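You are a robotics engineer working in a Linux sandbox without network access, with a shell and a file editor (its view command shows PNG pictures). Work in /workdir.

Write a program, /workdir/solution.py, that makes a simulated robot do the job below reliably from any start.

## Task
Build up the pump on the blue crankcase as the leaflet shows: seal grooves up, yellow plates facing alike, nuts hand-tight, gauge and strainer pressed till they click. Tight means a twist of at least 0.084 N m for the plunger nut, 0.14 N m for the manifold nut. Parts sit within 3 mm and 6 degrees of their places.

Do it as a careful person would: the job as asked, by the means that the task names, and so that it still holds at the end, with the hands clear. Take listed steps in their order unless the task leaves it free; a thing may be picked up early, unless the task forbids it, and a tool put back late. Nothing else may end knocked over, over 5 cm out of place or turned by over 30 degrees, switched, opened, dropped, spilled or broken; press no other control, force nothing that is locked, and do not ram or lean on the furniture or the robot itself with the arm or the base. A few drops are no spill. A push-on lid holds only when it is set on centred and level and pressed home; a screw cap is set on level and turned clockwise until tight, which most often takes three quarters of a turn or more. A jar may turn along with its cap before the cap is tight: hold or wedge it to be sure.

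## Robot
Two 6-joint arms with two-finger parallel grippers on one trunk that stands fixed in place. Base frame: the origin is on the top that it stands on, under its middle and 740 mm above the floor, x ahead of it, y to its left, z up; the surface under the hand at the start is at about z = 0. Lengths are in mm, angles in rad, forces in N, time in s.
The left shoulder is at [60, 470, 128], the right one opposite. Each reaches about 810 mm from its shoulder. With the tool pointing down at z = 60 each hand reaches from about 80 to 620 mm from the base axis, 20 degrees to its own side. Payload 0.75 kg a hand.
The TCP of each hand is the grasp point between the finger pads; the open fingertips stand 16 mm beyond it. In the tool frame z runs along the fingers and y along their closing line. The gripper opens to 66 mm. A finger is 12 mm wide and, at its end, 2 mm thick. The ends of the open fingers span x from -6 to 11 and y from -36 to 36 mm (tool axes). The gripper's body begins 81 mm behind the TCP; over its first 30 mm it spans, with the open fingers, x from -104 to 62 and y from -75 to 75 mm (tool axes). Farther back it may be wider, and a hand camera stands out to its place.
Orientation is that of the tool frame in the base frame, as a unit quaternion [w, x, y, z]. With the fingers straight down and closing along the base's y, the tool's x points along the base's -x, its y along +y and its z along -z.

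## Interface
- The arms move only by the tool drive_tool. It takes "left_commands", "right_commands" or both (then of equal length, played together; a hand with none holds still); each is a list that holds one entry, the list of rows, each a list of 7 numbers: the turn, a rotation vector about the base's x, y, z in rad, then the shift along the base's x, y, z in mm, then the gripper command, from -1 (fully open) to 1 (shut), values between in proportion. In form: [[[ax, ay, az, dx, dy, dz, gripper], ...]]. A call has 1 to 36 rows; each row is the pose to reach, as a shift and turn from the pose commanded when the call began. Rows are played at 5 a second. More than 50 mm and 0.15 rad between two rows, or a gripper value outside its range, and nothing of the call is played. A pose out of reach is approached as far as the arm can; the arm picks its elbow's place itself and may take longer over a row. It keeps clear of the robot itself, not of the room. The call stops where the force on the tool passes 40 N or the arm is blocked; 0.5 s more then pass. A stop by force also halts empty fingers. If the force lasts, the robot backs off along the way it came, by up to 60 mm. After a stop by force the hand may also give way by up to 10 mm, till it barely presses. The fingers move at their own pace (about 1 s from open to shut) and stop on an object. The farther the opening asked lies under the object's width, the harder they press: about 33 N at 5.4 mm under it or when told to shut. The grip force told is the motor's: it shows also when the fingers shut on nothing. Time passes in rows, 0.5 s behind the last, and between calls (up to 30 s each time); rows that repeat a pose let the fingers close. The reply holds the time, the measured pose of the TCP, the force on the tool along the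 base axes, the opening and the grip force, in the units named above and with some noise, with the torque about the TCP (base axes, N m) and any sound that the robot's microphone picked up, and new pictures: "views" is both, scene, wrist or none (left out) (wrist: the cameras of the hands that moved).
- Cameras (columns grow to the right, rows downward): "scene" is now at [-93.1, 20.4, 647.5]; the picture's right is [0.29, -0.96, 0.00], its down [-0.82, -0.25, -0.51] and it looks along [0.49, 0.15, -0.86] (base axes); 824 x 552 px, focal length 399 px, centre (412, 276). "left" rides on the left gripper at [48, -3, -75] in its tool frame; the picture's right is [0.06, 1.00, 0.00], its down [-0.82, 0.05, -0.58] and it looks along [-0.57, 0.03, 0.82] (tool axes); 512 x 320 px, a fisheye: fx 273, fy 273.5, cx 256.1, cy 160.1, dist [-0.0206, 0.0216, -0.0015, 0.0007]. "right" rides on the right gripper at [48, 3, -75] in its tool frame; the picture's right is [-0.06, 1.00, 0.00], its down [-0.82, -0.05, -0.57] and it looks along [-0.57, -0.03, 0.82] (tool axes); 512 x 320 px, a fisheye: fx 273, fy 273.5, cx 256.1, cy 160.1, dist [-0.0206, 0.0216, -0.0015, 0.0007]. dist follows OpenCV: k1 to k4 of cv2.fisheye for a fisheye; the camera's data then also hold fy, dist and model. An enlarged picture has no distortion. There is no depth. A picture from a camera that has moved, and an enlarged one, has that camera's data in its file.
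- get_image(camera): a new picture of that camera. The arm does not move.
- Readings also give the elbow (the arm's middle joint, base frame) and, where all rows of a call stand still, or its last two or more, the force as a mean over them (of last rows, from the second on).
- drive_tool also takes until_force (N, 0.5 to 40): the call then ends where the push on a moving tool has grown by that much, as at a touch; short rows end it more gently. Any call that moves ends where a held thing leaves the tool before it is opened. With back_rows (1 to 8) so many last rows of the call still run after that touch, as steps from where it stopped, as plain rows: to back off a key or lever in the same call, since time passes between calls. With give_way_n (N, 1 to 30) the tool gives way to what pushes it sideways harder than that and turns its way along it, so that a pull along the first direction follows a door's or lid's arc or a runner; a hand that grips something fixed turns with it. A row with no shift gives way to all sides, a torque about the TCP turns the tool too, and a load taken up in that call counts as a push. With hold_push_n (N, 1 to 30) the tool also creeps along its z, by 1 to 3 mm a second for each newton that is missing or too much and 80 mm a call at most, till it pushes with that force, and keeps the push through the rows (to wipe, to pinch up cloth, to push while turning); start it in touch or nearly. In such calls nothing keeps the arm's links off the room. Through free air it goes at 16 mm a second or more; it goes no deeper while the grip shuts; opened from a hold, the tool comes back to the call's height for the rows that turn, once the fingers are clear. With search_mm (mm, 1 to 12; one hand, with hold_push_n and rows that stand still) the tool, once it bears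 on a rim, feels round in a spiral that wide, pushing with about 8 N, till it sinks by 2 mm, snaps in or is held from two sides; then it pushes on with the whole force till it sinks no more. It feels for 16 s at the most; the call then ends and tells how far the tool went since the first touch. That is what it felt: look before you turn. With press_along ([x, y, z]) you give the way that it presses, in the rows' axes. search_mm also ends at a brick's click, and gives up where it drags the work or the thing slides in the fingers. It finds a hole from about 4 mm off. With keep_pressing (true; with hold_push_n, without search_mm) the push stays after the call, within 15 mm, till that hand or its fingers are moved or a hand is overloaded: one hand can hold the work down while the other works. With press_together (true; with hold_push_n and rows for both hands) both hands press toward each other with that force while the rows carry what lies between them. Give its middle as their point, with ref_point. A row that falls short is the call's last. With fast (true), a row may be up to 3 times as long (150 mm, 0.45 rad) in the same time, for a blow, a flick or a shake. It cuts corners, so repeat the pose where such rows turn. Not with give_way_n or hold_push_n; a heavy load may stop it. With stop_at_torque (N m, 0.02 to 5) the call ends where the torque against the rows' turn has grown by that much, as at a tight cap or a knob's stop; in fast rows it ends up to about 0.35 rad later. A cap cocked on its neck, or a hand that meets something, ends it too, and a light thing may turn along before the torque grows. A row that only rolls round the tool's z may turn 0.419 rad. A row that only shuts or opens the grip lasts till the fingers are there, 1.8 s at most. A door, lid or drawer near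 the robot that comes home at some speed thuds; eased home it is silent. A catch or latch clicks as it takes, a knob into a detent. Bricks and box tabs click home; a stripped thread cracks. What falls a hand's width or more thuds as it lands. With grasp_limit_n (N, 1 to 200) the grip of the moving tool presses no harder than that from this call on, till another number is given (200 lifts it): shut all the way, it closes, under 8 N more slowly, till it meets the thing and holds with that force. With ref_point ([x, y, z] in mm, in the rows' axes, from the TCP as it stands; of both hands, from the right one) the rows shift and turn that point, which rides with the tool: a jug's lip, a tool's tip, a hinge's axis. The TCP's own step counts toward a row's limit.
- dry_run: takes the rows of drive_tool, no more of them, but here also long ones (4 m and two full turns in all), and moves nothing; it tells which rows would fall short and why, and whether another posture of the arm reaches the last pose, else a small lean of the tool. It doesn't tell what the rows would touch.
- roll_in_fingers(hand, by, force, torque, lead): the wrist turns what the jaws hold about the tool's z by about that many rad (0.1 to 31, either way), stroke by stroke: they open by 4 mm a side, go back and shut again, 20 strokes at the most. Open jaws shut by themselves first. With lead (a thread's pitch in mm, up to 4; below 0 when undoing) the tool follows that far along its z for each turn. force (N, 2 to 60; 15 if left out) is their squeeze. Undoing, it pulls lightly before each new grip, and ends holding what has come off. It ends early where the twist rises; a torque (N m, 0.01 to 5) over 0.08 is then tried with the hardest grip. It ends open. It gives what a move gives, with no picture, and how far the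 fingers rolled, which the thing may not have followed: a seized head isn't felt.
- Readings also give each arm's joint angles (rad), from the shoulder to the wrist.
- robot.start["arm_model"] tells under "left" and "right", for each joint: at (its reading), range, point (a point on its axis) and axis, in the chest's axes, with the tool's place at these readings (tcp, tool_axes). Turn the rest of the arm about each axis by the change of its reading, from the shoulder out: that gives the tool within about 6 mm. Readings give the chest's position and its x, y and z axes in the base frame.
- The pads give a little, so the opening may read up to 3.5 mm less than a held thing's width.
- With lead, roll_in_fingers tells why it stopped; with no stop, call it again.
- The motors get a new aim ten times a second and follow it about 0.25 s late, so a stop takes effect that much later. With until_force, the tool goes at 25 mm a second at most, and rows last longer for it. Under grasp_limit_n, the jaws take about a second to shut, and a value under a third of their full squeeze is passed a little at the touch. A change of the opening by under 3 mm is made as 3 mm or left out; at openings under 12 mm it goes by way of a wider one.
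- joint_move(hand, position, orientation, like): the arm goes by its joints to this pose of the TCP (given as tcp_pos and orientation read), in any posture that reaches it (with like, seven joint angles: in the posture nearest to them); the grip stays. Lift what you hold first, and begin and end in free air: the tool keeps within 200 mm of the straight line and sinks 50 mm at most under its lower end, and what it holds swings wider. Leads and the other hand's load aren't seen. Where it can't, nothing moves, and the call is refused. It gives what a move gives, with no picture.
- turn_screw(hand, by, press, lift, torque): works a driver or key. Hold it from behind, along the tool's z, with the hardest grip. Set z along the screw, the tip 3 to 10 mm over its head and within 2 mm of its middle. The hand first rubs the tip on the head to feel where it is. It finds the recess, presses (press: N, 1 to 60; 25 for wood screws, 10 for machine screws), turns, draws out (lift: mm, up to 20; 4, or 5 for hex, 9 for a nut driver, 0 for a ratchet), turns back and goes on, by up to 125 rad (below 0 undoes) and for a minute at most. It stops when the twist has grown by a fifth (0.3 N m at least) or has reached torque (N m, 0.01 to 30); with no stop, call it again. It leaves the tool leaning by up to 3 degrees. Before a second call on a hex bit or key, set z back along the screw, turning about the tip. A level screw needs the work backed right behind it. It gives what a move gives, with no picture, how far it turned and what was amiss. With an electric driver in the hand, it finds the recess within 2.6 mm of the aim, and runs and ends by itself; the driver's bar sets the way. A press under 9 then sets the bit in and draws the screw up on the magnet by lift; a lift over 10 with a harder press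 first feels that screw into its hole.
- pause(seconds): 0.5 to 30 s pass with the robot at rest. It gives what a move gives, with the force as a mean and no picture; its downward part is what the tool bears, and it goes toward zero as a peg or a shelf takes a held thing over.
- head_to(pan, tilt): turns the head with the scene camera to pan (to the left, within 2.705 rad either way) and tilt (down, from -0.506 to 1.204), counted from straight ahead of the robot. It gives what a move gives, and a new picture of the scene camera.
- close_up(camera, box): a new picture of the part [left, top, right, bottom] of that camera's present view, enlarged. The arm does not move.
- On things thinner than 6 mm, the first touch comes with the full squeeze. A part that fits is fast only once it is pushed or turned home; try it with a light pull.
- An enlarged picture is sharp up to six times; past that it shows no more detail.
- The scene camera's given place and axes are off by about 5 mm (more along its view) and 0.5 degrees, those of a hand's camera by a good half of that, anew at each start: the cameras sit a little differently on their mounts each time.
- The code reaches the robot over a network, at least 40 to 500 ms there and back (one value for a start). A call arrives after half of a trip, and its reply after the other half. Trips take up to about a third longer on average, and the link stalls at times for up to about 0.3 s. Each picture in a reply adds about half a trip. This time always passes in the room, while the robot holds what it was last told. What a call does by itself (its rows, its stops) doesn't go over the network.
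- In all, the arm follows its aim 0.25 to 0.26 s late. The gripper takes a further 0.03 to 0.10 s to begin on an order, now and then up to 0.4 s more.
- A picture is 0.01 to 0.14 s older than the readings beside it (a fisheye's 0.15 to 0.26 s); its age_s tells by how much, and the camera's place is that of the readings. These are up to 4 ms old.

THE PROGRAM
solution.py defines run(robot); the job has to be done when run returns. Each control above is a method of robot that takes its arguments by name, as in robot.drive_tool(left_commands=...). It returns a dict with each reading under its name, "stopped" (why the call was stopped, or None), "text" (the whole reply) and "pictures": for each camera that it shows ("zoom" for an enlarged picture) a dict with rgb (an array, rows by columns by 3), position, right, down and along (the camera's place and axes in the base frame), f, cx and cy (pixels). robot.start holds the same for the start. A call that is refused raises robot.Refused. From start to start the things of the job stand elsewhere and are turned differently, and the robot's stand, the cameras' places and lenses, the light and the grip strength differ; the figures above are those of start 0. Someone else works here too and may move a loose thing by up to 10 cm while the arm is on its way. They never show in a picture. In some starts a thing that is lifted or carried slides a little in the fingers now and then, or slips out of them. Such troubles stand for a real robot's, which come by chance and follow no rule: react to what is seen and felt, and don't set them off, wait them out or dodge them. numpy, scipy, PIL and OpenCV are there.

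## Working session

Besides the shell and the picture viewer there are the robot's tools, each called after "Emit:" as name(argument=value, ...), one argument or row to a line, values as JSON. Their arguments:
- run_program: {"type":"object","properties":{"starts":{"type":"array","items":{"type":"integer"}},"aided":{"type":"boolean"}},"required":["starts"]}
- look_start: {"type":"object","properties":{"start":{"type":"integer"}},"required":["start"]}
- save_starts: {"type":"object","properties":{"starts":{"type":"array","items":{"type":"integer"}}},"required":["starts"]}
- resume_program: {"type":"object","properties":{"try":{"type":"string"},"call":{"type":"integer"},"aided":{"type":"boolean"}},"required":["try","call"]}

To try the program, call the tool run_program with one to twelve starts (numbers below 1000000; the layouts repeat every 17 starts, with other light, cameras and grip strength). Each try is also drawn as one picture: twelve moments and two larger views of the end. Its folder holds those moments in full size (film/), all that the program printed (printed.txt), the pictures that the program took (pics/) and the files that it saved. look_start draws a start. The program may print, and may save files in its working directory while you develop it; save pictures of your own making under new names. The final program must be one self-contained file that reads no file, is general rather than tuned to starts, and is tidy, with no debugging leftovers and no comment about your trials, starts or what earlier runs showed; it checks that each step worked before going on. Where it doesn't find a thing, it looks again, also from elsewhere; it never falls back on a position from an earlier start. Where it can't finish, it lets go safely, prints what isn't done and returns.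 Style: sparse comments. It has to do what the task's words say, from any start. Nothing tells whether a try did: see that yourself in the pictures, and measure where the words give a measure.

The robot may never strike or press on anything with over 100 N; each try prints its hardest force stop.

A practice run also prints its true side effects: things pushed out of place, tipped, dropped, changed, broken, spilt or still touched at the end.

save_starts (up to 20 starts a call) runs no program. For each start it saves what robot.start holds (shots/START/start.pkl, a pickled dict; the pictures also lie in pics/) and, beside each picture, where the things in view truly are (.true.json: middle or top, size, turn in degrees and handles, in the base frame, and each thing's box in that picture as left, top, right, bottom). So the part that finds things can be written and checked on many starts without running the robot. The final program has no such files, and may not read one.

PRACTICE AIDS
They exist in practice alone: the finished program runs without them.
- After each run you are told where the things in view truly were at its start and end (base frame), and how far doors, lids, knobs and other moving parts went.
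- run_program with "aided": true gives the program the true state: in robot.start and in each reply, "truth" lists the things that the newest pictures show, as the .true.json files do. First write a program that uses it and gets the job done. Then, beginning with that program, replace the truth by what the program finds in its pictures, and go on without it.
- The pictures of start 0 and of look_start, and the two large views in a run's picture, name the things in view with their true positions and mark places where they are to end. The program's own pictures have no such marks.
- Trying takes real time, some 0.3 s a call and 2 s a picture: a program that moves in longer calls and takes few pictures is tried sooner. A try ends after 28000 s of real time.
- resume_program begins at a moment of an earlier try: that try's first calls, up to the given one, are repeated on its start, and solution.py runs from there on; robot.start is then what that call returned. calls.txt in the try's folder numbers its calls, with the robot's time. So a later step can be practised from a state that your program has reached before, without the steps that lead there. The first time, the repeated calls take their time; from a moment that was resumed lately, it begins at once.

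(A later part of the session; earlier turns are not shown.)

Emit:
run_program(
  starts=[112,113,114,115,116,117,118,119,120,121,122,123],
)

```text
start 112: the program ran to its end; ended at 2922 s after 1544 calls; force stops 0; side effects: none; picture: runs/042_start112/film.png
truly, at the start (base frame, mm): oil seal middle [135.0, 40.0, 4.0], turned 114.0 degrees; ceramic plunger middle [357.0, 205.0, 15.0], turned -63.0 degrees; seal housing middle [60.0, -89.0, 6.0], turned 105.0 degrees; water seal middle [454.0, -148.0, 5.0], turned 3.0 degrees; oil seal middle [408.0, -70.0, 4.0], turned 25.0 degrees; ceramic plunger middle [410.0, 6.0, 15.0], turned 60.0 degrees; seal housing middle [475.0, -32.0, 6.0], turned -9.0 degrees; water seal middle [256.0, -425.0, 5.0], turned -17.0 degrees; oil seal middle [294.0, 220.0, 4.0], turned -148.0 degrees; ceramic plunger middle [523.0, 119.0, 15.0], turned 82.0 degrees; seal housing middle [158.0, -213.0, 6.0], turned 68.0 degrees; water seal middle [163.0, -111.0, 5.0], turned 35.0 degrees; pump manifold middle [239.0, -295.0, 26.0], turned -102.0 degrees; plunger nut middle [362.0, 23.0, 6.0], turned 144.0 degrees; plunger nut middle [366.0, -102.0, 6.0], turned 156.0 degrees; plunger nut middle [291.0, 152.0, 6.0], turned -74.0 degrees
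truly, at the end (base frame, mm): oil seal middle [275.0, -92.0, 77.0], turned -110.0 degrees; ceramic plunger middle [275.0, -50.0, 98.0], turned -125.0 degrees; seal housing middle [275.0, -51.0, 88.0], turned -134.0 degrees; oil seal middle [275.0, -8.0, 77.0], turned 119.0 degrees; ceramic plunger middle [275.0, -92.0, 98.0], turned 84.0 degrees; seal housing middle [275.0, -9.0, 88.0], turned 37.0 degrees; water seal middle [276.0, -92.0, 99.0], turned -13.0 degrees; oil seal middle [275.0, -50.0, 77.0], turned 155.0 degrees; ceramic plunger middle [275.0, -8.0, 98.0], turned 37.0 degrees; seal housing middle [275.0, -92.0, 88.0], turned 163.0 degrees; water seal middle [276.0, -50.0, 99.0], turned -15.0 degrees; pump manifold middle [275.0, -51.0, 108.0], turned -90.0 degrees; plunger nut middle [275.0, -50.0, 119.0], turned -104.0 degrees; plunger nut middle [275.0, -92.0, 119.0], turned -48.0 degrees; plunger nut middle [275.0, -8.0, 119.0], turned -122.0 degrees; manifold nut middle [275.0, 26.0, 144.0], turned -81.0 degrees

start 113: the program ran to its end; ended at 2385 s after 1274 calls; force stops 0; side effects: none; picture: runs/042_start113/film.png
truly, at the start (base frame, mm): oil seal middle [166.0, 364.0, 4.0], turned 22.0 degrees; ceramic plunger middle [301.0, 286.0, 15.0], turned 15.0 degrees; seal housing middle [240.0, 293.0, 6.0], turned 134.0 degrees; water seal middle [383.0, 25.0, 5.0], turned 97.0 degrees; oil seal middle [156.0, 207.0, 4.0], turned -36.0 degrees; ceramic plunger middle [303.0, 403.0, 15.0], turned 144.0 degrees; seal housing middle [183.0, 19.0, 6.0], turned -136.0 degrees; water seal middle [226.0, -263.0, 5.0], turned 13.0 degrees; oil seal middle [347.0, 165.0, 4.0], turned -68.0 degrees; ceramic plunger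 middle [420.0, 121.0, 15.0], turned 32.0 degrees; seal housing middle [438.0, -42.0, 6.0], turned -98.0 degrees; water seal middle [73.0, -150.0, 5.0], turned 152.0 degrees; pump manifold middle [274.0, -86.0, 26.0], turned -72.0 degrees; plunger nut middle [415.0, 227.0, 6.0], turned -173.0 degrees; plunger nut middle [394.0, 175.0, 6.0], turned 116.0 degrees; plunger nut middle [95.0, 294.0, 6.0], turned -109.0 degrees
truly, at the end (base frame, mm): oil seal middle [275.0, 192.0, 77.0], turned -33.0 degrees; ceramic plunger middle [275.0, 150.0, 98.0], turned -82.0 degrees; seal housing middle [275.0, 149.0, 88.0], turned -29.0 degrees; water seal middle [275.0, 107.0, 99.0], turned 74.0 degrees; oil seal middle [275.0, 150.0, 77.0], turned -4.0 degrees; ceramic plunger middle [275.0, 108.0, 98.0], turned -173.0 degrees; seal housing middle [275.0, 108.0, 88.0], turned 134.0 degrees; oil seal middle [275.0, 108.0, 77.0], turned -157.0 degrees; ceramic plunger middle [275.0, 192.0, 98.0], turned 48.0 degrees; seal housing middle [275.0, 192.0, 88.0], turned -128.0 degrees; pump manifold middle [275.0, 150.0, 108.0], turned -90.0 degrees; plunger nut middle [275.0, 150.0, 119.0], turned -43.0 degrees; plunger nut middle [275.0, 108.0, 119.0], turned 61.0 degrees; manifold nut middle [275.0, 74.0, 144.0], turned 167.0 degrees; manifold nut middle [275.0, 226.0, 144.0], turned -129.0 degrees; inlet strainer middle [275.0, 171.0, 139.0], turned 106.0 degrees

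start 114: the program ran to its end; ended at 2679 s after 1423 calls; force stops 0; side effects: none; picture: runs/042_start114/film.png
truly, at the start (base frame, mm): oil seal middle [52.0, 63.0, 4.0], turned 179.0 degrees; ceramic plunger middle [340.0, 306.0, 15.0], turned -173.0 degrees; seal housing middle [265.0, -130.0, 6.0], turned 19.0 degrees; water seal middle [357.0, 72.0, 5.0], turned 5.0 degrees; oil seal middle [66.0, 251.0, 4.0], turned -139.0 degrees; ceramic plunger middle [146.0, 139.0, 15.0], turned 44.0 degrees; seal housing middle [96.0, 49.0, 6.0], turned 172.0 degrees; water seal middle [152.0, -30.0, 5.0], turned 81.0 degrees; oil seal middle [383.0, 395.0, 4.0], turned 37.0 degrees; ceramic plunger middle [443.0, 59.0, 15.0], turned -77.0 degrees; seal housing middle [386.0, 4.0, 6.0], turned -107.0 degrees; water seal middle [440.0, -12.0, 5.0], turned -179.0 degrees; pump manifold middle [379.0, -208.0, 26.0], turned 68.0 degrees; plunger nut middle [359.0, 198.0, 6.0], turned 92.0 degrees; plunger nut middle [415.0, 134.0, 6.0], turned -144.0 degrees; plunger nut middle [494.0, 107.0, 6.0], turned -168.0 degrees
truly, at the end (base frame, mm): oil seal middle [275.0, 8.0, 77.0], turned -135.0 degrees; ceramic plunger middle [275.0, 50.0, 98.0], turned -175.0 degrees; seal housing middle [275.0, 50.0, 88.0], turned 92.0 degrees; water seal middle [275.0, 50.0, 99.0], turned 45.0 degrees; oil seal middle [275.0, 92.0, 77.0], turned 140.0 degrees; ceramic plunger middle [275.0, 92.0, 98.0], turned -51.0 degrees; seal housing middle [275.0, 91.0, 88.0], turned 75.0 degrees; water seal middle [275.0, 8.0, 99.0], turned -14.0 degrees; oil seal middle [275.0, 50.0, 77.0], turned -102.0 degrees; seal housing middle [275.0, 7.0, 88.0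], turned -167.0 degrees; pump manifold middle [275.0, 49.0, 108.0], turned -90.0 degrees; plunger nut middle [275.0, 8.0, 119.0], turned 47.0 degrees; plunger nut middle [275.0, 50.0, 119.0], turned -178.0 degrees; plunger nut middle [275.0, 92.0, 119.0], turned 9.0 degrees; manifold nut middle [275.0, 126.0, 144.0], turned -10.0 degrees; manifold nut middle [275.0, -26.0, 144.0], turned -148.0 degrees

start 115: the program ran to its end; ended at 3043 s after 1474 calls; force stops 0; side effects: none; picture: runs/042_start115/film.png
truly, at the start (base frame, mm): oil seal middle [403.0, 109.0, 4.0], turned -145.0 degrees; ceramic plunger middle [71.0, 62.0, 15.0], turned -64.0 degrees; seal housing middle [430.0, -119.0, 6.0], turned 95.0 degrees; water seal middle [95.0, -38.0, 5.0], turned -93.0 degrees; oil seal middle [133.0, 15.0, 4.0], turned -66.0 degrees; ceramic plunger middle [469.0, 271.0, 15.0], turned 143.0 degrees; seal housing middle [309.0, -136.0, 6.0], turned 100.0 degrees; water seal middle [365.0, -84.0, 5.0], turned -48.0 degrees; oil seal middle [470.0, 318.0, 4.0], turned 85.0 degrees; ceramic plunger middle [203.0, 317.0, 15.0], turned 119.0 degrees; seal housing middle [61.0, -89.0, 6.0], turned -81.0 degrees; water seal middle [416.0, -57.0, 5.0], turned -122.0 degrees; pump manifold middle [420.0, -245.0, 26.0], turned -24.0 degrees; plunger nut middle [369.0, -9.0, 6.0], turned -88.0 degrees; plunger nut middle [464.0, 88.0, 6.0], turned -150.0 degrees; plunger nut middle [344.0, 204.0, 6.0], turned -49.0 degrees
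truly, at the end (base frame, mm): oil seal middle [275.0, 92.0, 77.0], turned 82.0 degrees; ceramic plunger middle [275.0, 92.0, 98.0], turned 147.0 degrees; seal housing middle [275.0, 8.0, 88.0], turned -178.0 degrees; water seal middle [275.0, 50.0, 99.0], turned -45.0 degrees; oil seal middle [275.0, 8.0, 77.0], turned -153.0 degrees; ceramic plunger middle [275.0, 50.0, 98.0], turned 105.0 degrees; seal housing middle [275.0, 50.0, 88.0], turned -167.0 degrees; water seal middle [275.0, 91.0, 99.0], turned -117.0 degrees; ceramic plunger middle [275.0, 8.0, 98.0], turned 26.0 degrees; seal housing middle [275.0, 92.0, 88.0], turned -126.0 degrees; water seal middle [275.0, 8.0, 99.0], turned -74.0 degrees; pump manifold middle [275.0, 49.0, 108.0], turned -90.0 degrees; plunger nut middle [275.0, 92.0, 119.0], turned -175.0 degrees; plunger nut middle [275.0, 50.0, 119.0], turned -172.0 degrees; plunger nut middle [275.0, 8.0, 119.0], turned -138.0 degrees; manifold nut middle [275.0, -26.0, 144.0], turned -6.0 degrees

start 116: the program ran to its end; ended at 2922 s after 1431 calls; force stops 0; side effects: none; picture: runs/042_start116/film.png
truly, at the start (base frame, mm): oil seal middle [273.0, 218.0, 4.0], turned 16.0 degrees; ceramic plunger middle [349.0, 57.0, 15.0], turned 139.0 degrees; seal housing middle [348.0, -208.0, 6.0], turned -135.0 degrees; water seal middle [276.0, -263.0, 5.0], turned 120.0 degrees; oil seal middle [220.0, 294.0, 4.0], turned -128.0 degrees; ceramic plunger middle [273.0, 276.0, 15.0], turned -119.0 degrees; seal housing middle [221.0, -113.0, 6.0], turned 109.0 degrees; water seal middle [141.0, -157.0, 5.0], turned 24.0 degrees; oil seal middle [337.0, 299.0, 4.0], turned -80.0 degrees; ceramic plunger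 middle [146.0, 233.0, 15.0], turned -10.0 degrees; seal housing middle [404.0, -236.0, 6.0], turned -163.0 degrees; water seal middle [210.0, -329.0, 5.0], turned 53.0 degrees; pump manifold middle [403.0, -64.0, 26.0], turned 98.0 degrees; plunger nut middle [139.0, 116.0, 6.0], turned 141.0 degrees; plunger nut middle [350.0, 177.0, 6.0], turned 5.0 degrees; plunger nut middle [113.0, 53.0, 6.0], turned -155.0 degrees
truly, at the end (base frame, mm): oil seal middle [275.0, 50.0, 77.0], turned -127.0 degrees; ceramic plunger middle [275.0, 50.0, 98.0], turned 132.0 degrees; seal housing middle [275.0, 8.0, 88.0], turned -42.0 degrees; water seal middle [275.0, 92.0, 99.0], turned -145.0 degrees; oil seal middle [275.0, 8.0, 77.0], turned 142.0 degrees; ceramic plunger middle [275.0, 8.0, 98.0], turned -59.0 degrees; seal housing middle [275.0, 92.0, 88.0], turned 109.0 degrees; water seal middle [275.0, 49.0, 99.0], turned 89.0 degrees; oil seal middle [275.0, 92.0, 77.0], turned -168.0 degrees; ceramic plunger middle [275.0, 92.0, 98.0], turned -146.0 degrees; seal housing middle [275.0, 50.0, 88.0], turned -77.0 degrees; pump manifold middle [275.0, 49.0, 108.0], turned -90.0 degrees; plunger nut middle [275.0, 50.0, 119.0], turned 113.0 degrees; plunger nut middle [275.0, 8.0, 119.0], turned 46.0 degrees; plunger nut middle [275.0, 92.0, 119.0], turned -174.0 degrees; manifold nut middle [275.0, 126.0, 144.0], turned -144.0 degrees

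start 117: the program ran to its end; ended at 2941 s after 1493 calls; force stops 0; side effects: none; picture: runs/042_start117/film.png
truly, at the start (base frame, mm): oil seal middle [360.0, -17.0, 4.0], turned 75.0 degrees; ceramic plunger middle [374.0, 408.0, 15.0], turned -68.0 degrees; seal housing middle [46.0, 75.0, 6.0], turned -12.0 degrees; water seal middle [238.0, -135.0, 5.0], turned -69.0 degrees; oil seal middle [162.0, 353.0, 4.0], turned 85.0 degrees; ceramic plunger middle [112.0, 106.0, 15.0], turned -45.0 degrees; seal housing middle [135.0, -8.0, 6.0], turned 1.0 degrees; water seal middle [106.0, -177.0, 5.0], turned -76.0 degrees; oil seal middle [363.0, 216.0, 4.0], turned 26.0 degrees; ceramic plunger middle [103.0, 236.0, 15.0], turned 58.0 degrees; seal housing middle [148.0, -121.0, 6.0], turned -24.0 degrees; water seal middle [347.0, -138.0, 5.0], turned -148.0 degrees; pump manifold middle [413.0, -246.0, 26.0], turned 94.0 degrees; plunger nut middle [217.0, 258.0, 6.0], turned 101.0 degrees; plunger nut middle [367.0, 258.0, 6.0], turned -41.0 degrees; plunger nut middle [311.0, 219.0, 6.0], turned 88.0 degrees
truly, at the end (base frame, mm): oil seal middle [275.0, 92.0, 77.0], turned 43.0 degrees; ceramic plunger middle [275.0, 8.0, 98.0], turned 170.0 degrees; water seal middle [275.0, 50.0, 99.0], turned -14.0 degrees; oil seal middle [275.0, 50.0, 77.0], turned 26.0 degrees; ceramic plunger middle [275.0, 92.0, 98.0], turned -150.0 degrees; seal housing middle [275.0, 92.0, 88.0], turned -82.0 degrees; water seal middle [275.0, 92.0, 99.0], turned -1.0 degrees; oil seal middle [275.0, 8.0, 77.0], turned -65.0 degrees; ceramic plunger middle [275.0, 50.0, 98.0], turned 58.0 degrees; seal housing middle [275.0, 8.0,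 88.0], turned 60.0 degrees; water seal middle [275.0, 7.0, 99.0], turned -64.0 degrees; pump manifold middle [275.0, 49.0, 108.0], turned -90.0 degrees; plunger nut middle [275.0, 92.0, 119.0], turned 74.0 degrees; plunger nut middle [275.0, 50.0, 119.0], turned -4.0 degrees; plunger nut middle [275.0, 8.0, 119.0], turned -16.0 degrees; manifold nut middle [275.0, -26.0, 144.0], turned 115.0 degrees

start 118: the program ran to its end; ended at 3591 s after 1561 calls; force stops 0; side effects: none; picture: runs/042_start118/film.png
truly, at the start (base frame, mm): oil seal middle [565.0, 323.0, 4.0], turned 2.0 degrees; ceramic plunger middle [255.0, 418.0, 15.0], turned 56.0 degrees; seal housing middle [197.0, 230.0, 6.0], turned 84.0 degrees; water seal middle [470.0, 248.0, 5.0], turned -75.0 degrees; oil seal middle [88.0, 248.0, 4.0], turned -95.0 degrees; ceramic plunger middle [347.0, 332.0, 15.0], turned -60.0 degrees; seal housing middle [150.0, 10.0, 6.0], turned -34.0 degrees; water seal middle [262.0, -49.0, 5.0], turned -3.0 degrees; oil seal middle [133.0, 251.0, 4.0], turned -62.0 degrees; ceramic plunger middle [381.0, 217.0, 15.0], turned 87.0 degrees; seal housing middle [103.0, -90.0, 6.0], turned -93.0 degrees; water seal middle [170.0, 128.0, 5.0], turned -28.0 degrees; pump manifold middle [363.0, 31.0, 26.0], turned 67.0 degrees; plunger nut middle [423.0, 186.0, 6.0], turned 89.0 degrees; plunger nut middle [340.0, 236.0, 6.0], turned 159.0 degrees; plunger nut middle [403.0, 524.0, 6.0], turned 117.0 degrees
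truly, at the end (base frame, mm): oil seal middle [275.0, 108.0, 77.0], turned 132.0 degrees; ceramic plunger middle [275.0, 108.0, 98.0], turned -49.0 degrees; seal housing middle [275.0, 108.0, 88.0], turned -180.0 degrees; ceramic plunger middle [275.0, 150.0, 98.0], turned -60.0 degrees; seal housing middle [275.0, 150.0, 88.0], turned -122.0 degrees; water seal middle [275.0, 108.0, 99.0], turned -15.0 degrees; oil seal middle [275.0, 192.0, 77.0], turned -145.0 degrees; ceramic plunger middle [275.0, 192.0, 98.0], turned -86.0 degrees; water seal middle [275.0, 149.0, 99.0], turned 31.0 degrees; pump manifold middle [275.0, 150.0, 108.0], turned -90.0 degrees; plunger nut middle [275.0, 108.0, 119.0], turned 60.0 degrees; plunger nut middle [275.0, 192.0, 119.0], turned 133.0 degrees; plunger nut middle [275.0, 150.0, 119.0], turned 15.0 degrees; manifold nut middle [275.0, 226.0, 144.0], turned 56.0 degrees; manifold nut middle [275.0, 74.0, 144.0], turned 149.0 degrees; inlet strainer middle [275.0, 171.0, 139.0], turned -31.0 degrees

start 119: the program ran to its end; ended at 2799 s after 1317 calls; force stops 1, the hardest at 41 N; side effects: none; picture: runs/042_start119/film.png
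truly, at the start (base frame, mm): oil seal middle [114.0, 195.0, 4.0], turned 106.0 degrees; ceramic plunger middle [358.0, 158.0, 15.0], turned -38.0 degrees; seal housing middle [74.0, 136.0, 6.0], turned 48.0 degrees; water seal middle [320.0, -45.0, 5.0], turned -178.0 degrees; oil seal middle [118.0, 340.0, 4.0], turned 164.0 degrees; ceramic plunger middle [278.0, 363.0, 15.0], turned -100.0 degrees; seal housing middle [430.0, 104.0, 6.0], turned -146.0 degrees; water seal middle [182.0, 28.0, 5.0], turned -80.0 degrees; oil seal middle [363.0, 287.0, 4.0], turned -81.0 degrees; ceramic plunger middle [422.0, 183.0, 15.0], turned 82.0 degrees; seal housing middle [294.0, -183.0, 6.0], turned 66.0 degrees; water seal middle [344.0, -103.0, 5.0], turned -30.0 degrees; pump manifold middle [453.0, -75.0, 26.0], turned 100.0 degrees; plunger nut middle [475.0, 198.0, 6.0], turned 56.0 degrees; plunger nut middle [484.0, 466.0, 6.0], turned 72.0 degrees; plunger nut middle [317.0, 377.0, 6.0], turned -56.0 degrees
truly, at the end (base frame, mm): oil seal middle [275.0, 108.0, 77.0], turned 14.0 degrees; ceramic plunger middle [275.0, 192.0, 98.0], turned -173.0 degrees; water seal middle [275.0, 108.0, 99.0], turned 134.0 degrees; oil seal middle [275.0, 150.0, 77.0], turned 137.0 degrees; ceramic plunger middle [275.0, 150.0, 98.0], turned -100.0 degrees; seal housing middle [275.0, 108.0, 88.0], turned 48.0 degrees; water seal middle [276.0, 150.0, 99.0], turned 151.0 degrees; oil seal middle [275.0, 192.0, 77.0], turned -164.0 degrees; ceramic plunger middle [275.0, 108.0, 98.0], turned -9.0 degrees; seal housing middle [275.0, 192.0, 88.0], turned -162.0 degrees; water seal middle [275.0, 192.0, 99.0], turned -53.0 degrees; pump manifold middle [275.0, 150.0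, 108.0], turned -90.0 degrees; plunger nut middle [275.0, 192.0, 119.0], turned 71.0 degrees; plunger nut middle [275.0, 108.0, 119.0], turned -121.0 degrees; manifold nut middle [275.0, 226.0, 144.0], turned -122.0 degrees; manifold nut middle [275.0, 74.0, 144.0], turned 163.0 degrees

start 120: the program ran to its end; ended at 2837 s after 1444 calls; force stops 0; side effects: none; picture: runs/042_start120/film.png
truly, at the start (base frame, mm): oil seal middle [374.0, 410.0, 4.0], turned -12.0 degrees; ceramic plunger middle [204.0, -42.0, 15.0], turned -174.0 degrees; seal housing middle [173.0, -210.0, 6.0], turned -137.0 degrees; water seal middle [154.0, -74.0, 5.0], turned 175.0 degrees; oil seal middle [407.0, 74.0, 4.0], turned -79.0 degrees; ceramic plunger middle [357.0, 183.0, 15.0], turned -65.0 degrees; seal housing middle [328.0, -107.0, 6.0], turned 48.0 degrees; water seal middle [326.0, -171.0, 5.0], turned -33.0 degrees; oil seal middle [174.0, 299.0, 4.0], turned -171.0 degrees; ceramic plunger middle [148.0, 42.0, 15.0], turned -174.0 degrees; seal housing middle [233.0, -222.0, 6.0], turned 49.0 degrees; water seal middle [391.0, -140.0, 5.0], turned 160.0 degrees; pump manifold middle [456.0, -106.0, 26.0], turned -91.0 degrees; plunger nut middle [408.0, -11.0, 6.0], turned 164.0 degrees; plunger nut middle [189.0, 55.0, 6.0], turned 78.0 degrees; plunger nut middle [133.0, 204.0, 6.0], turned -84.0 degrees
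truly, at the end (base frame, mm): oil seal middle [275.0, 92.0, 77.0], turned -60.0 degrees; ceramic plunger middle [275.0, 50.0, 98.0], turned -42.0 degrees; water seal middle [275.0, 92.0, 99.0], turned 151.0 degrees; oil seal middle [275.0, 50.0, 77.0], turned 0.0 degrees; ceramic plunger middle [275.0, 8.0, 98.0], turned -21.0 degrees; seal housing middle [275.0, 8.0, 88.0], turned 60.0 degrees; water seal middle [275.0, 50.0, 99.0], turned 31.0 degrees; oil seal middle [275.0, 8.0, 77.0], turned 92.0 degrees; ceramic plunger middle [275.0, 92.0, 98.0], turned 66.0 degrees; water seal middle [275.0, 8.0, 99.0], turned -118.0 degrees; pump manifold middle [275.0, 49.0, 108.0], turned -90.0 degrees; plunger nut middle [275.0, 92.0, 119.0], turned -41.0 degrees; plunger nut middle [275.0, 50.0, 119.0], turned -58.0 degrees; plunger nut middle [275.0, 8.0, 119.0], turned -134.0 degrees; manifold nut middle [275.0, -26.0, 144.0], turned 52.0 degrees; manifold nut middle [275.0, 126.0, 144.0], turned -18.0 degrees

start 121: the program ran to its end; ended at 2810 s after 1389 calls; force stops 0; side effects: none; picture: runs/042_start121/film.png
truly, at the start (base frame, mm): oil seal middle [203.0, 36.0, 4.0], turned 7.0 degrees; ceramic plunger middle [114.0, -59.0, 15.0], turned 96.0 degrees; seal housing middle [151.0, -126.0, 6.0], turned -88.0 degrees; water seal middle [277.0, -189.0, 5.0], turned -149.0 degrees; oil seal middle [267.0, 273.0, 4.0], turned 65.0 degrees; ceramic plunger middle [433.0, 71.0, 15.0], turned 120.0 degrees; seal housing middle [217.0, -167.0, 6.0], turned 124.0 degrees; water seal middle [382.0, 66.0, 5.0], turned -155.0 degrees; oil seal middle [234.0, 168.0, 4.0], turned -17.0 degrees; ceramic plunger middle [407.0,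 1.0, 15.0], turned -152.0 degrees; seal housing middle [77.0, -347.0, 6.0], turned -24.0 degrees; water seal middle [291.0, -268.0, 5.0], turned -123.0 degrees; pump manifold middle [432.0, -282.0, 26.0], turned -67.0 degrees; plunger nut middle [172.0, 189.0, 6.0], turned 160.0 degrees; plunger nut middle [475.0, 271.0, 6.0], turned -8.0 degrees; plunger nut middle [153.0, 77.0, 6.0], turned 161.0 degrees
truly, at the end (base frame, mm): oil seal middle [275.0, -42.0, 77.0], turned 115.0 degrees; ceramic plunger middle [275.0, 42.0, 98.0], turned 129.0 degrees; seal housing middle [275.0, 1.0, 88.0], turned 0.0 degrees; water seal middle [275.0, 0.0, 99.0], turned -88.0 degrees; oil seal middle [275.0, 42.0, 77.0], turned -17.0 degrees; ceramic plunger middle [275.0, -42.0, 98.0], turned 39.0 degrees; seal housing middle [275.0, -42.0, 88.0], turned -161.0 degrees; water seal middle [275.0, -42.0, 99.0], turned -101.0 degrees; oil seal middle [275.0, 0.0, 77.0], turned -17.0 degrees; ceramic plunger middle [275.0, 0.0, 98.0], turned -175.0 degrees; water seal middle [275.0, 42.0, 99.0], turned -33.0 degrees; pump manifold middle [275.0, 0.0, 108.0], turned -91.0 degrees; plunger nut middle [275.0, 0.0, 119.0], turned -172.0 degrees; plunger nut middle [275.0, -42.0, 119.0], turned 11.0 degrees; manifold nut middle [275.0, 76.0, 144.0], turned 106.0 degrees; manifold nut middle [275.0, -76.0, 144.0], turned -140.0 degrees

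start 122: the program ran to its end; ended at 2718 s after 1395 calls; force stops 0; side effects: none; picture: runs/042_start122/film.png
truly, at the start (base frame, mm): oil seal middle [139.0, 287.0, 4.0], turned 115.0 degrees; ceramic plunger middle [167.0, -61.0, 15.0], turned 147.0 degrees; seal housing middle [195.0, 197.0, 6.0], turned 91.0 degrees; water seal middle [444.0, 98.0, 5.0], turned 9.0 degrees; oil seal middle [353.0, 189.0, 4.0], turned -100.0 degrees; ceramic plunger middle [99.0, 85.0, 15.0], turned 113.0 degrees; seal housing middle [319.0, -114.0, 6.0], turned 131.0 degrees; water seal middle [91.0, -178.0, 5.0], turned -90.0 degrees; oil seal middle [119.0, -44.0, 4.0], turned 142.0 degrees; ceramic plunger middle [243.0, 309.0, 15.0], turned 61.0 degrees; seal housing middle [353.0, 9.0, 6.0], turned 2.0 degrees; water seal middle [173.0, 72.0, 5.0], turned 117.0 degrees; pump manifold middle [434.0, -134.0, 26.0], turned 79.0 degrees; plunger nut middle [415.0, 31.0, 6.0], turned -59.0 degrees; plunger nut middle [254.0, 211.0, 6.0], turned 63.0 degrees; plunger nut middle [368.0, 236.0, 6.0], turned -4.0 degrees
truly, at the end (base frame, mm): oil seal middle [275.0, 92.0, 77.0], turned 13.0 degrees; ceramic plunger middle [275.0, 50.0, 98.0], turned -108.0 degrees; seal housing middle [275.0, 8.0, 88.0], turned -4.0 degrees; water seal middle [275.0, 8.0, 99.0], turned -166.0 degrees; oil seal middle [275.0, 50.0, 77.0], turned 173.0 degrees; ceramic plunger middle [275.0, 92.0, 98.0], turned -1.0 degrees; seal housing middle [275.0, 50.0, 88.0], turned 154.0 degrees; oil seal middle [275.0, 8.0, 77.0], turned 41.0 degrees; ceramic plunger middle [275.0, 8.0, 98.0], turned 105.0 degrees; seal housing middle [275.0, 92.0, 88.0],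 turned -104.0 degrees; water seal middle [274.0, 50.0, 99.0], turned -16.0 degrees; pump manifold middle [275.0, 49.0, 108.0], turned -90.0 degrees; plunger nut middle [275.0, 50.0, 119.0], turned 110.0 degrees; plunger nut middle [275.0, 8.0, 119.0], turned 120.0 degrees; manifold nut middle [275.0, 126.0, 144.0], turned -136.0 degrees; manifold nut middle [275.0, -26.0, 144.0], turned -15.0 degrees

start 123: the program ran to its end; ended at 2601 s after 1395 calls; force stops 0; side effects: none; picture: runs/042_start123/film.png
truly, at the start (base frame, mm): oil seal middle [155.0, 216.0, 4.0], turned -134.0 degrees; ceramic plunger middle [335.0, 262.0, 15.0], turned -20.0 degrees; seal housing middle [160.0, -48.0, 6.0], turned -142.0 degrees; water seal middle [151.0, 127.0, 5.0], turned 16.0 degrees; oil seal middle [510.0, 350.0, 4.0], turned -73.0 degrees; ceramic plunger middle [177.0, 4.0, 15.0], turned 65.0 degrees; seal housing middle [462.0, -20.0, 6.0], turned -129.0 degrees; water seal middle [305.0, -162.0, 5.0], turned 149.0 degrees; oil seal middle [115.0, 73.0, 4.0], turned 92.0 degrees; ceramic plunger middle [359.0, 62.0, 15.0], turned -14.0 degrees; seal housing middle [343.0, -58.0, 6.0], turned -101.0 degrees; water seal middle [255.0, -163.0, 5.0], turned 152.0 degrees; pump manifold middle [370.0, -282.0, 26.0], turned 10.0 degrees; plunger nut middle [262.0, 354.0, 6.0], turned -46.0 degrees; plunger nut middle [108.0, 190.0, 6.0], turned 71.0 degrees; plunger nut middle [272.0, 208.0, 6.0], turned -76.0 degrees
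truly, at the end (base frame, mm): oil seal middle [275.0, 50.0, 77.0], turned -117.0 degrees; ceramic plunger middle [275.0, 50.0, 98.0], turned -20.0 degrees; seal housing middle [275.0, 50.0, 88.0], turned -22.0 degrees; water seal middle [275.0, 92.0, 99.0], turned -119.0 degrees; ceramic plunger middle [275.0, 8.0, 98.0], turned -40.0 degrees; water seal middle [275.0, 50.0, 99.0], turned -149.0 degrees; oil seal middle [275.0, 8.0, 77.0], turned -6.0 degrees; ceramic plunger middle [275.0, 92.0, 98.0], turned -165.0 degrees; seal housing middle [275.0, 8.0, 88.0], turned -158.0 degrees; water seal middle [275.0, 7.0, 99.0], turned -104.0 degrees; pump manifold middle [275.0, 49.0, 108.0], turned -90.0 degrees; plunger nut middle [275.0, 50.0, 119.0], turned 53.0 degrees; plunger nut middle [275.0, 92.0, 119.0], turned -124.0 degrees; plunger nut middle [275.0, 8.0, 119.0], turned -49.0 degrees; manifold nut middle [275.0, 126.0, 144.0], turned 106.0 degrees; manifold nut middle [275.0, -26.0, 144.0], turned -75.0 degrees
```

```bash
cd /workdir && cp solution.py solution_042.py && rm -rf dev_042 && cp -r dev dev_042 && ls runs/042_start112 runs/042_start112/film && ls runs/042_start112/pics | tail -5 && for d in runs/042_*; do echo "$d: $(wc -c < $d/printed.txt) $(cat $d/printed.txt | head -3)"; done; head -5 runs/042_start112/calls.txt | cut -c1-300
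```

```text
runs/042_start112:
calls.txt
film
film.png
pics
printed.txt
solution.py

runs/042_start112/film:
00_0s.png
01_57s.png
02_138s.png
03_274s.png
04_530s.png
05_729s.png
06_999s.png
07_1370s.png
08_1878s.png
09_2203s.png
10_2578s.png
11_2922s.png
980_zoom.png
981_zoom.json
981_zoom.png
999_zoom.json
999_zoom.png
runs/042_start112: 0 
runs/042_start113: 0 
runs/042_start114: 0 
runs/042_start115: 0 
runs/042_start116: 0 
runs/042_start117: 0 
runs/042_start118: 0 
runs/042_start119: 0 
runs/042_start120: 0 
runs/042_start121: 0 
runs/042_start122: 0 
runs/042_start123: 0 
1 4.5 s drive_tool
2 7.5 s drive_tool
3 8.9 s head_to
4 9.2 s get_image
5 9.7 s close_up
```

View /workdir/runs/042_start112/film.png

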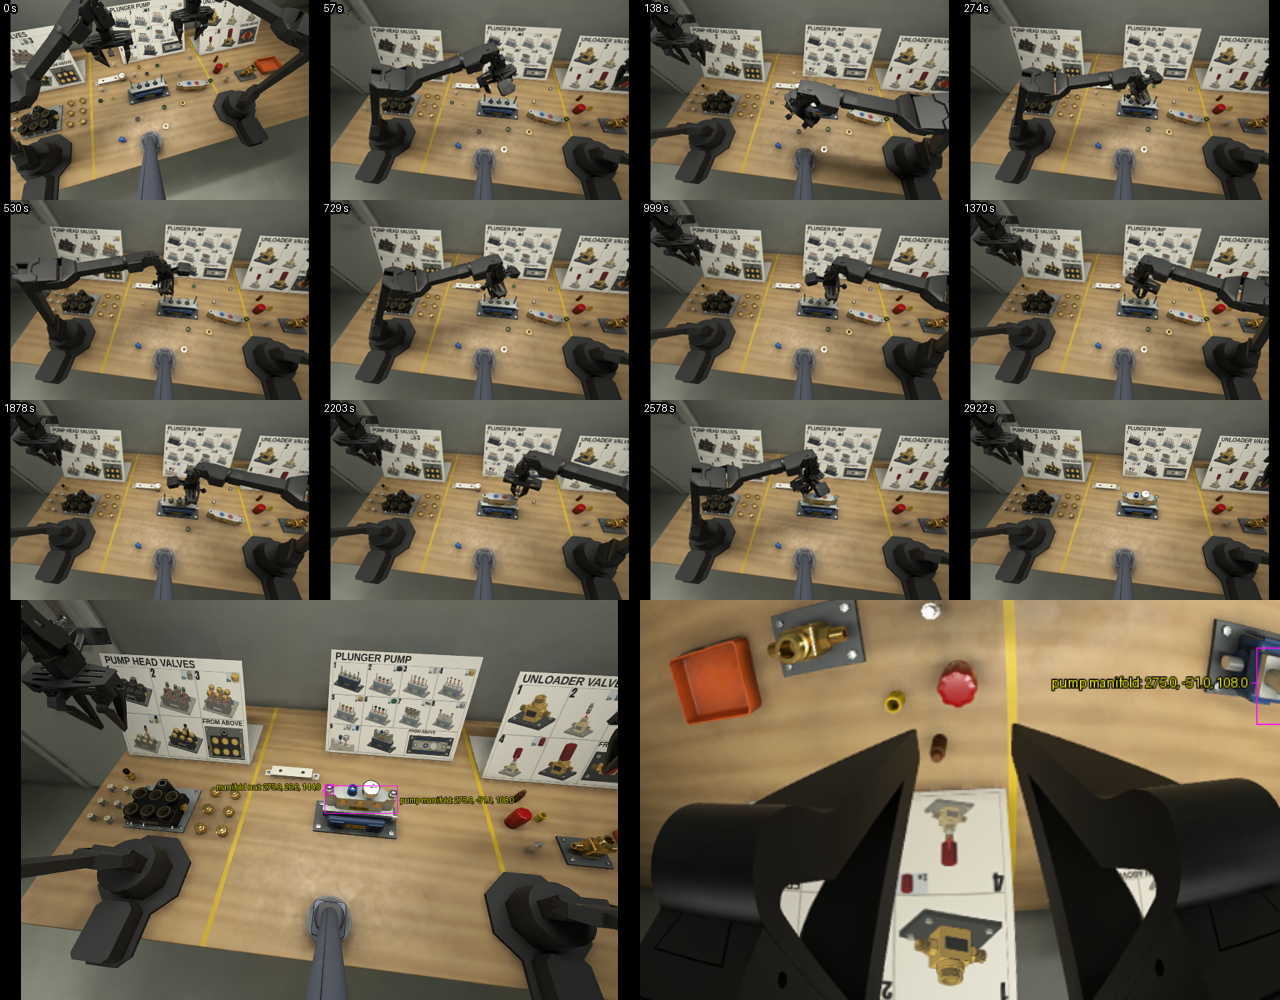

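```bash
cd /workdir; cut -d' ' -f4- runs/042_start119/calls.txt | sort | uniq -c | sort -rn | head; ls runs/042_start112/pics | wc -l; cat runs/042_start112/pics/999_zoom.json; python - <<'E'
import glob,re,cv2,numpy as np
tiles=[]
for s in range(112,124):
    fs=sorted(glob.glob(f'runs/042_start{s}/pics/*_zoom.png'),key=lambda f:int(re.findall(r'(\d+)_zoom',f)[0]))
    im=cv2.resize(cv2.imread(fs[-1]),(320,320)); cv2.putText(im,str(s),(4,20),0,0.7,(0,255,255),2); tiles.append(im)
cv2.imwrite('tmp/o.png',np.vstack([np.hstack(tiles[i:i+4]) for i in (0,4,8)]))
tiles=[]
for s in range(112,124):
    f=sorted(glob.glob(f'runs/042_start{s}/film/*.png'))[-1]; im=cv2.imread(f); print(im.shape,end=' ')
    h,w=im.shape[:2]; im=cv2.resize(im[int(.25*h):int(.8*h),int(.22*w):int(.8*w)],(480,305),interpolation=cv2.INTER_CUBIC); cv2.putText(im,str(s),(4,20),0,0.7,(0,255,255),2); tiles.append(im)
cv2.imwrite('tmp/o2.png',np.vstack([np.hstack(tiles[i:i+3]) for i in (0,3,6,9)]))
E
```

```text
   1137 drive_tool
    174 close_up
      5 get_image
      1 head_to
362
{"position": [496.8, -161.0, 113.7], "right": [-0.314, -0.949, 0.0274], "down": [-0.7738, 0.2726, 0.5718], "along": [-0.5501, 0.1583, -0.8199], "f": 1088.1, "cx": 232.6, "cy": 403.7, "age_s": 0.208}(400, 640, 3) (400, 640, 3) (400, 640, 3) (400, 640, 3) (400, 640, 3) (400, 640, 3) (400, 640, 3) (400, 640, 3) (400, 640, 3) (400, 640, 3) (400, 640, 3) (400, 640, 3) 
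```

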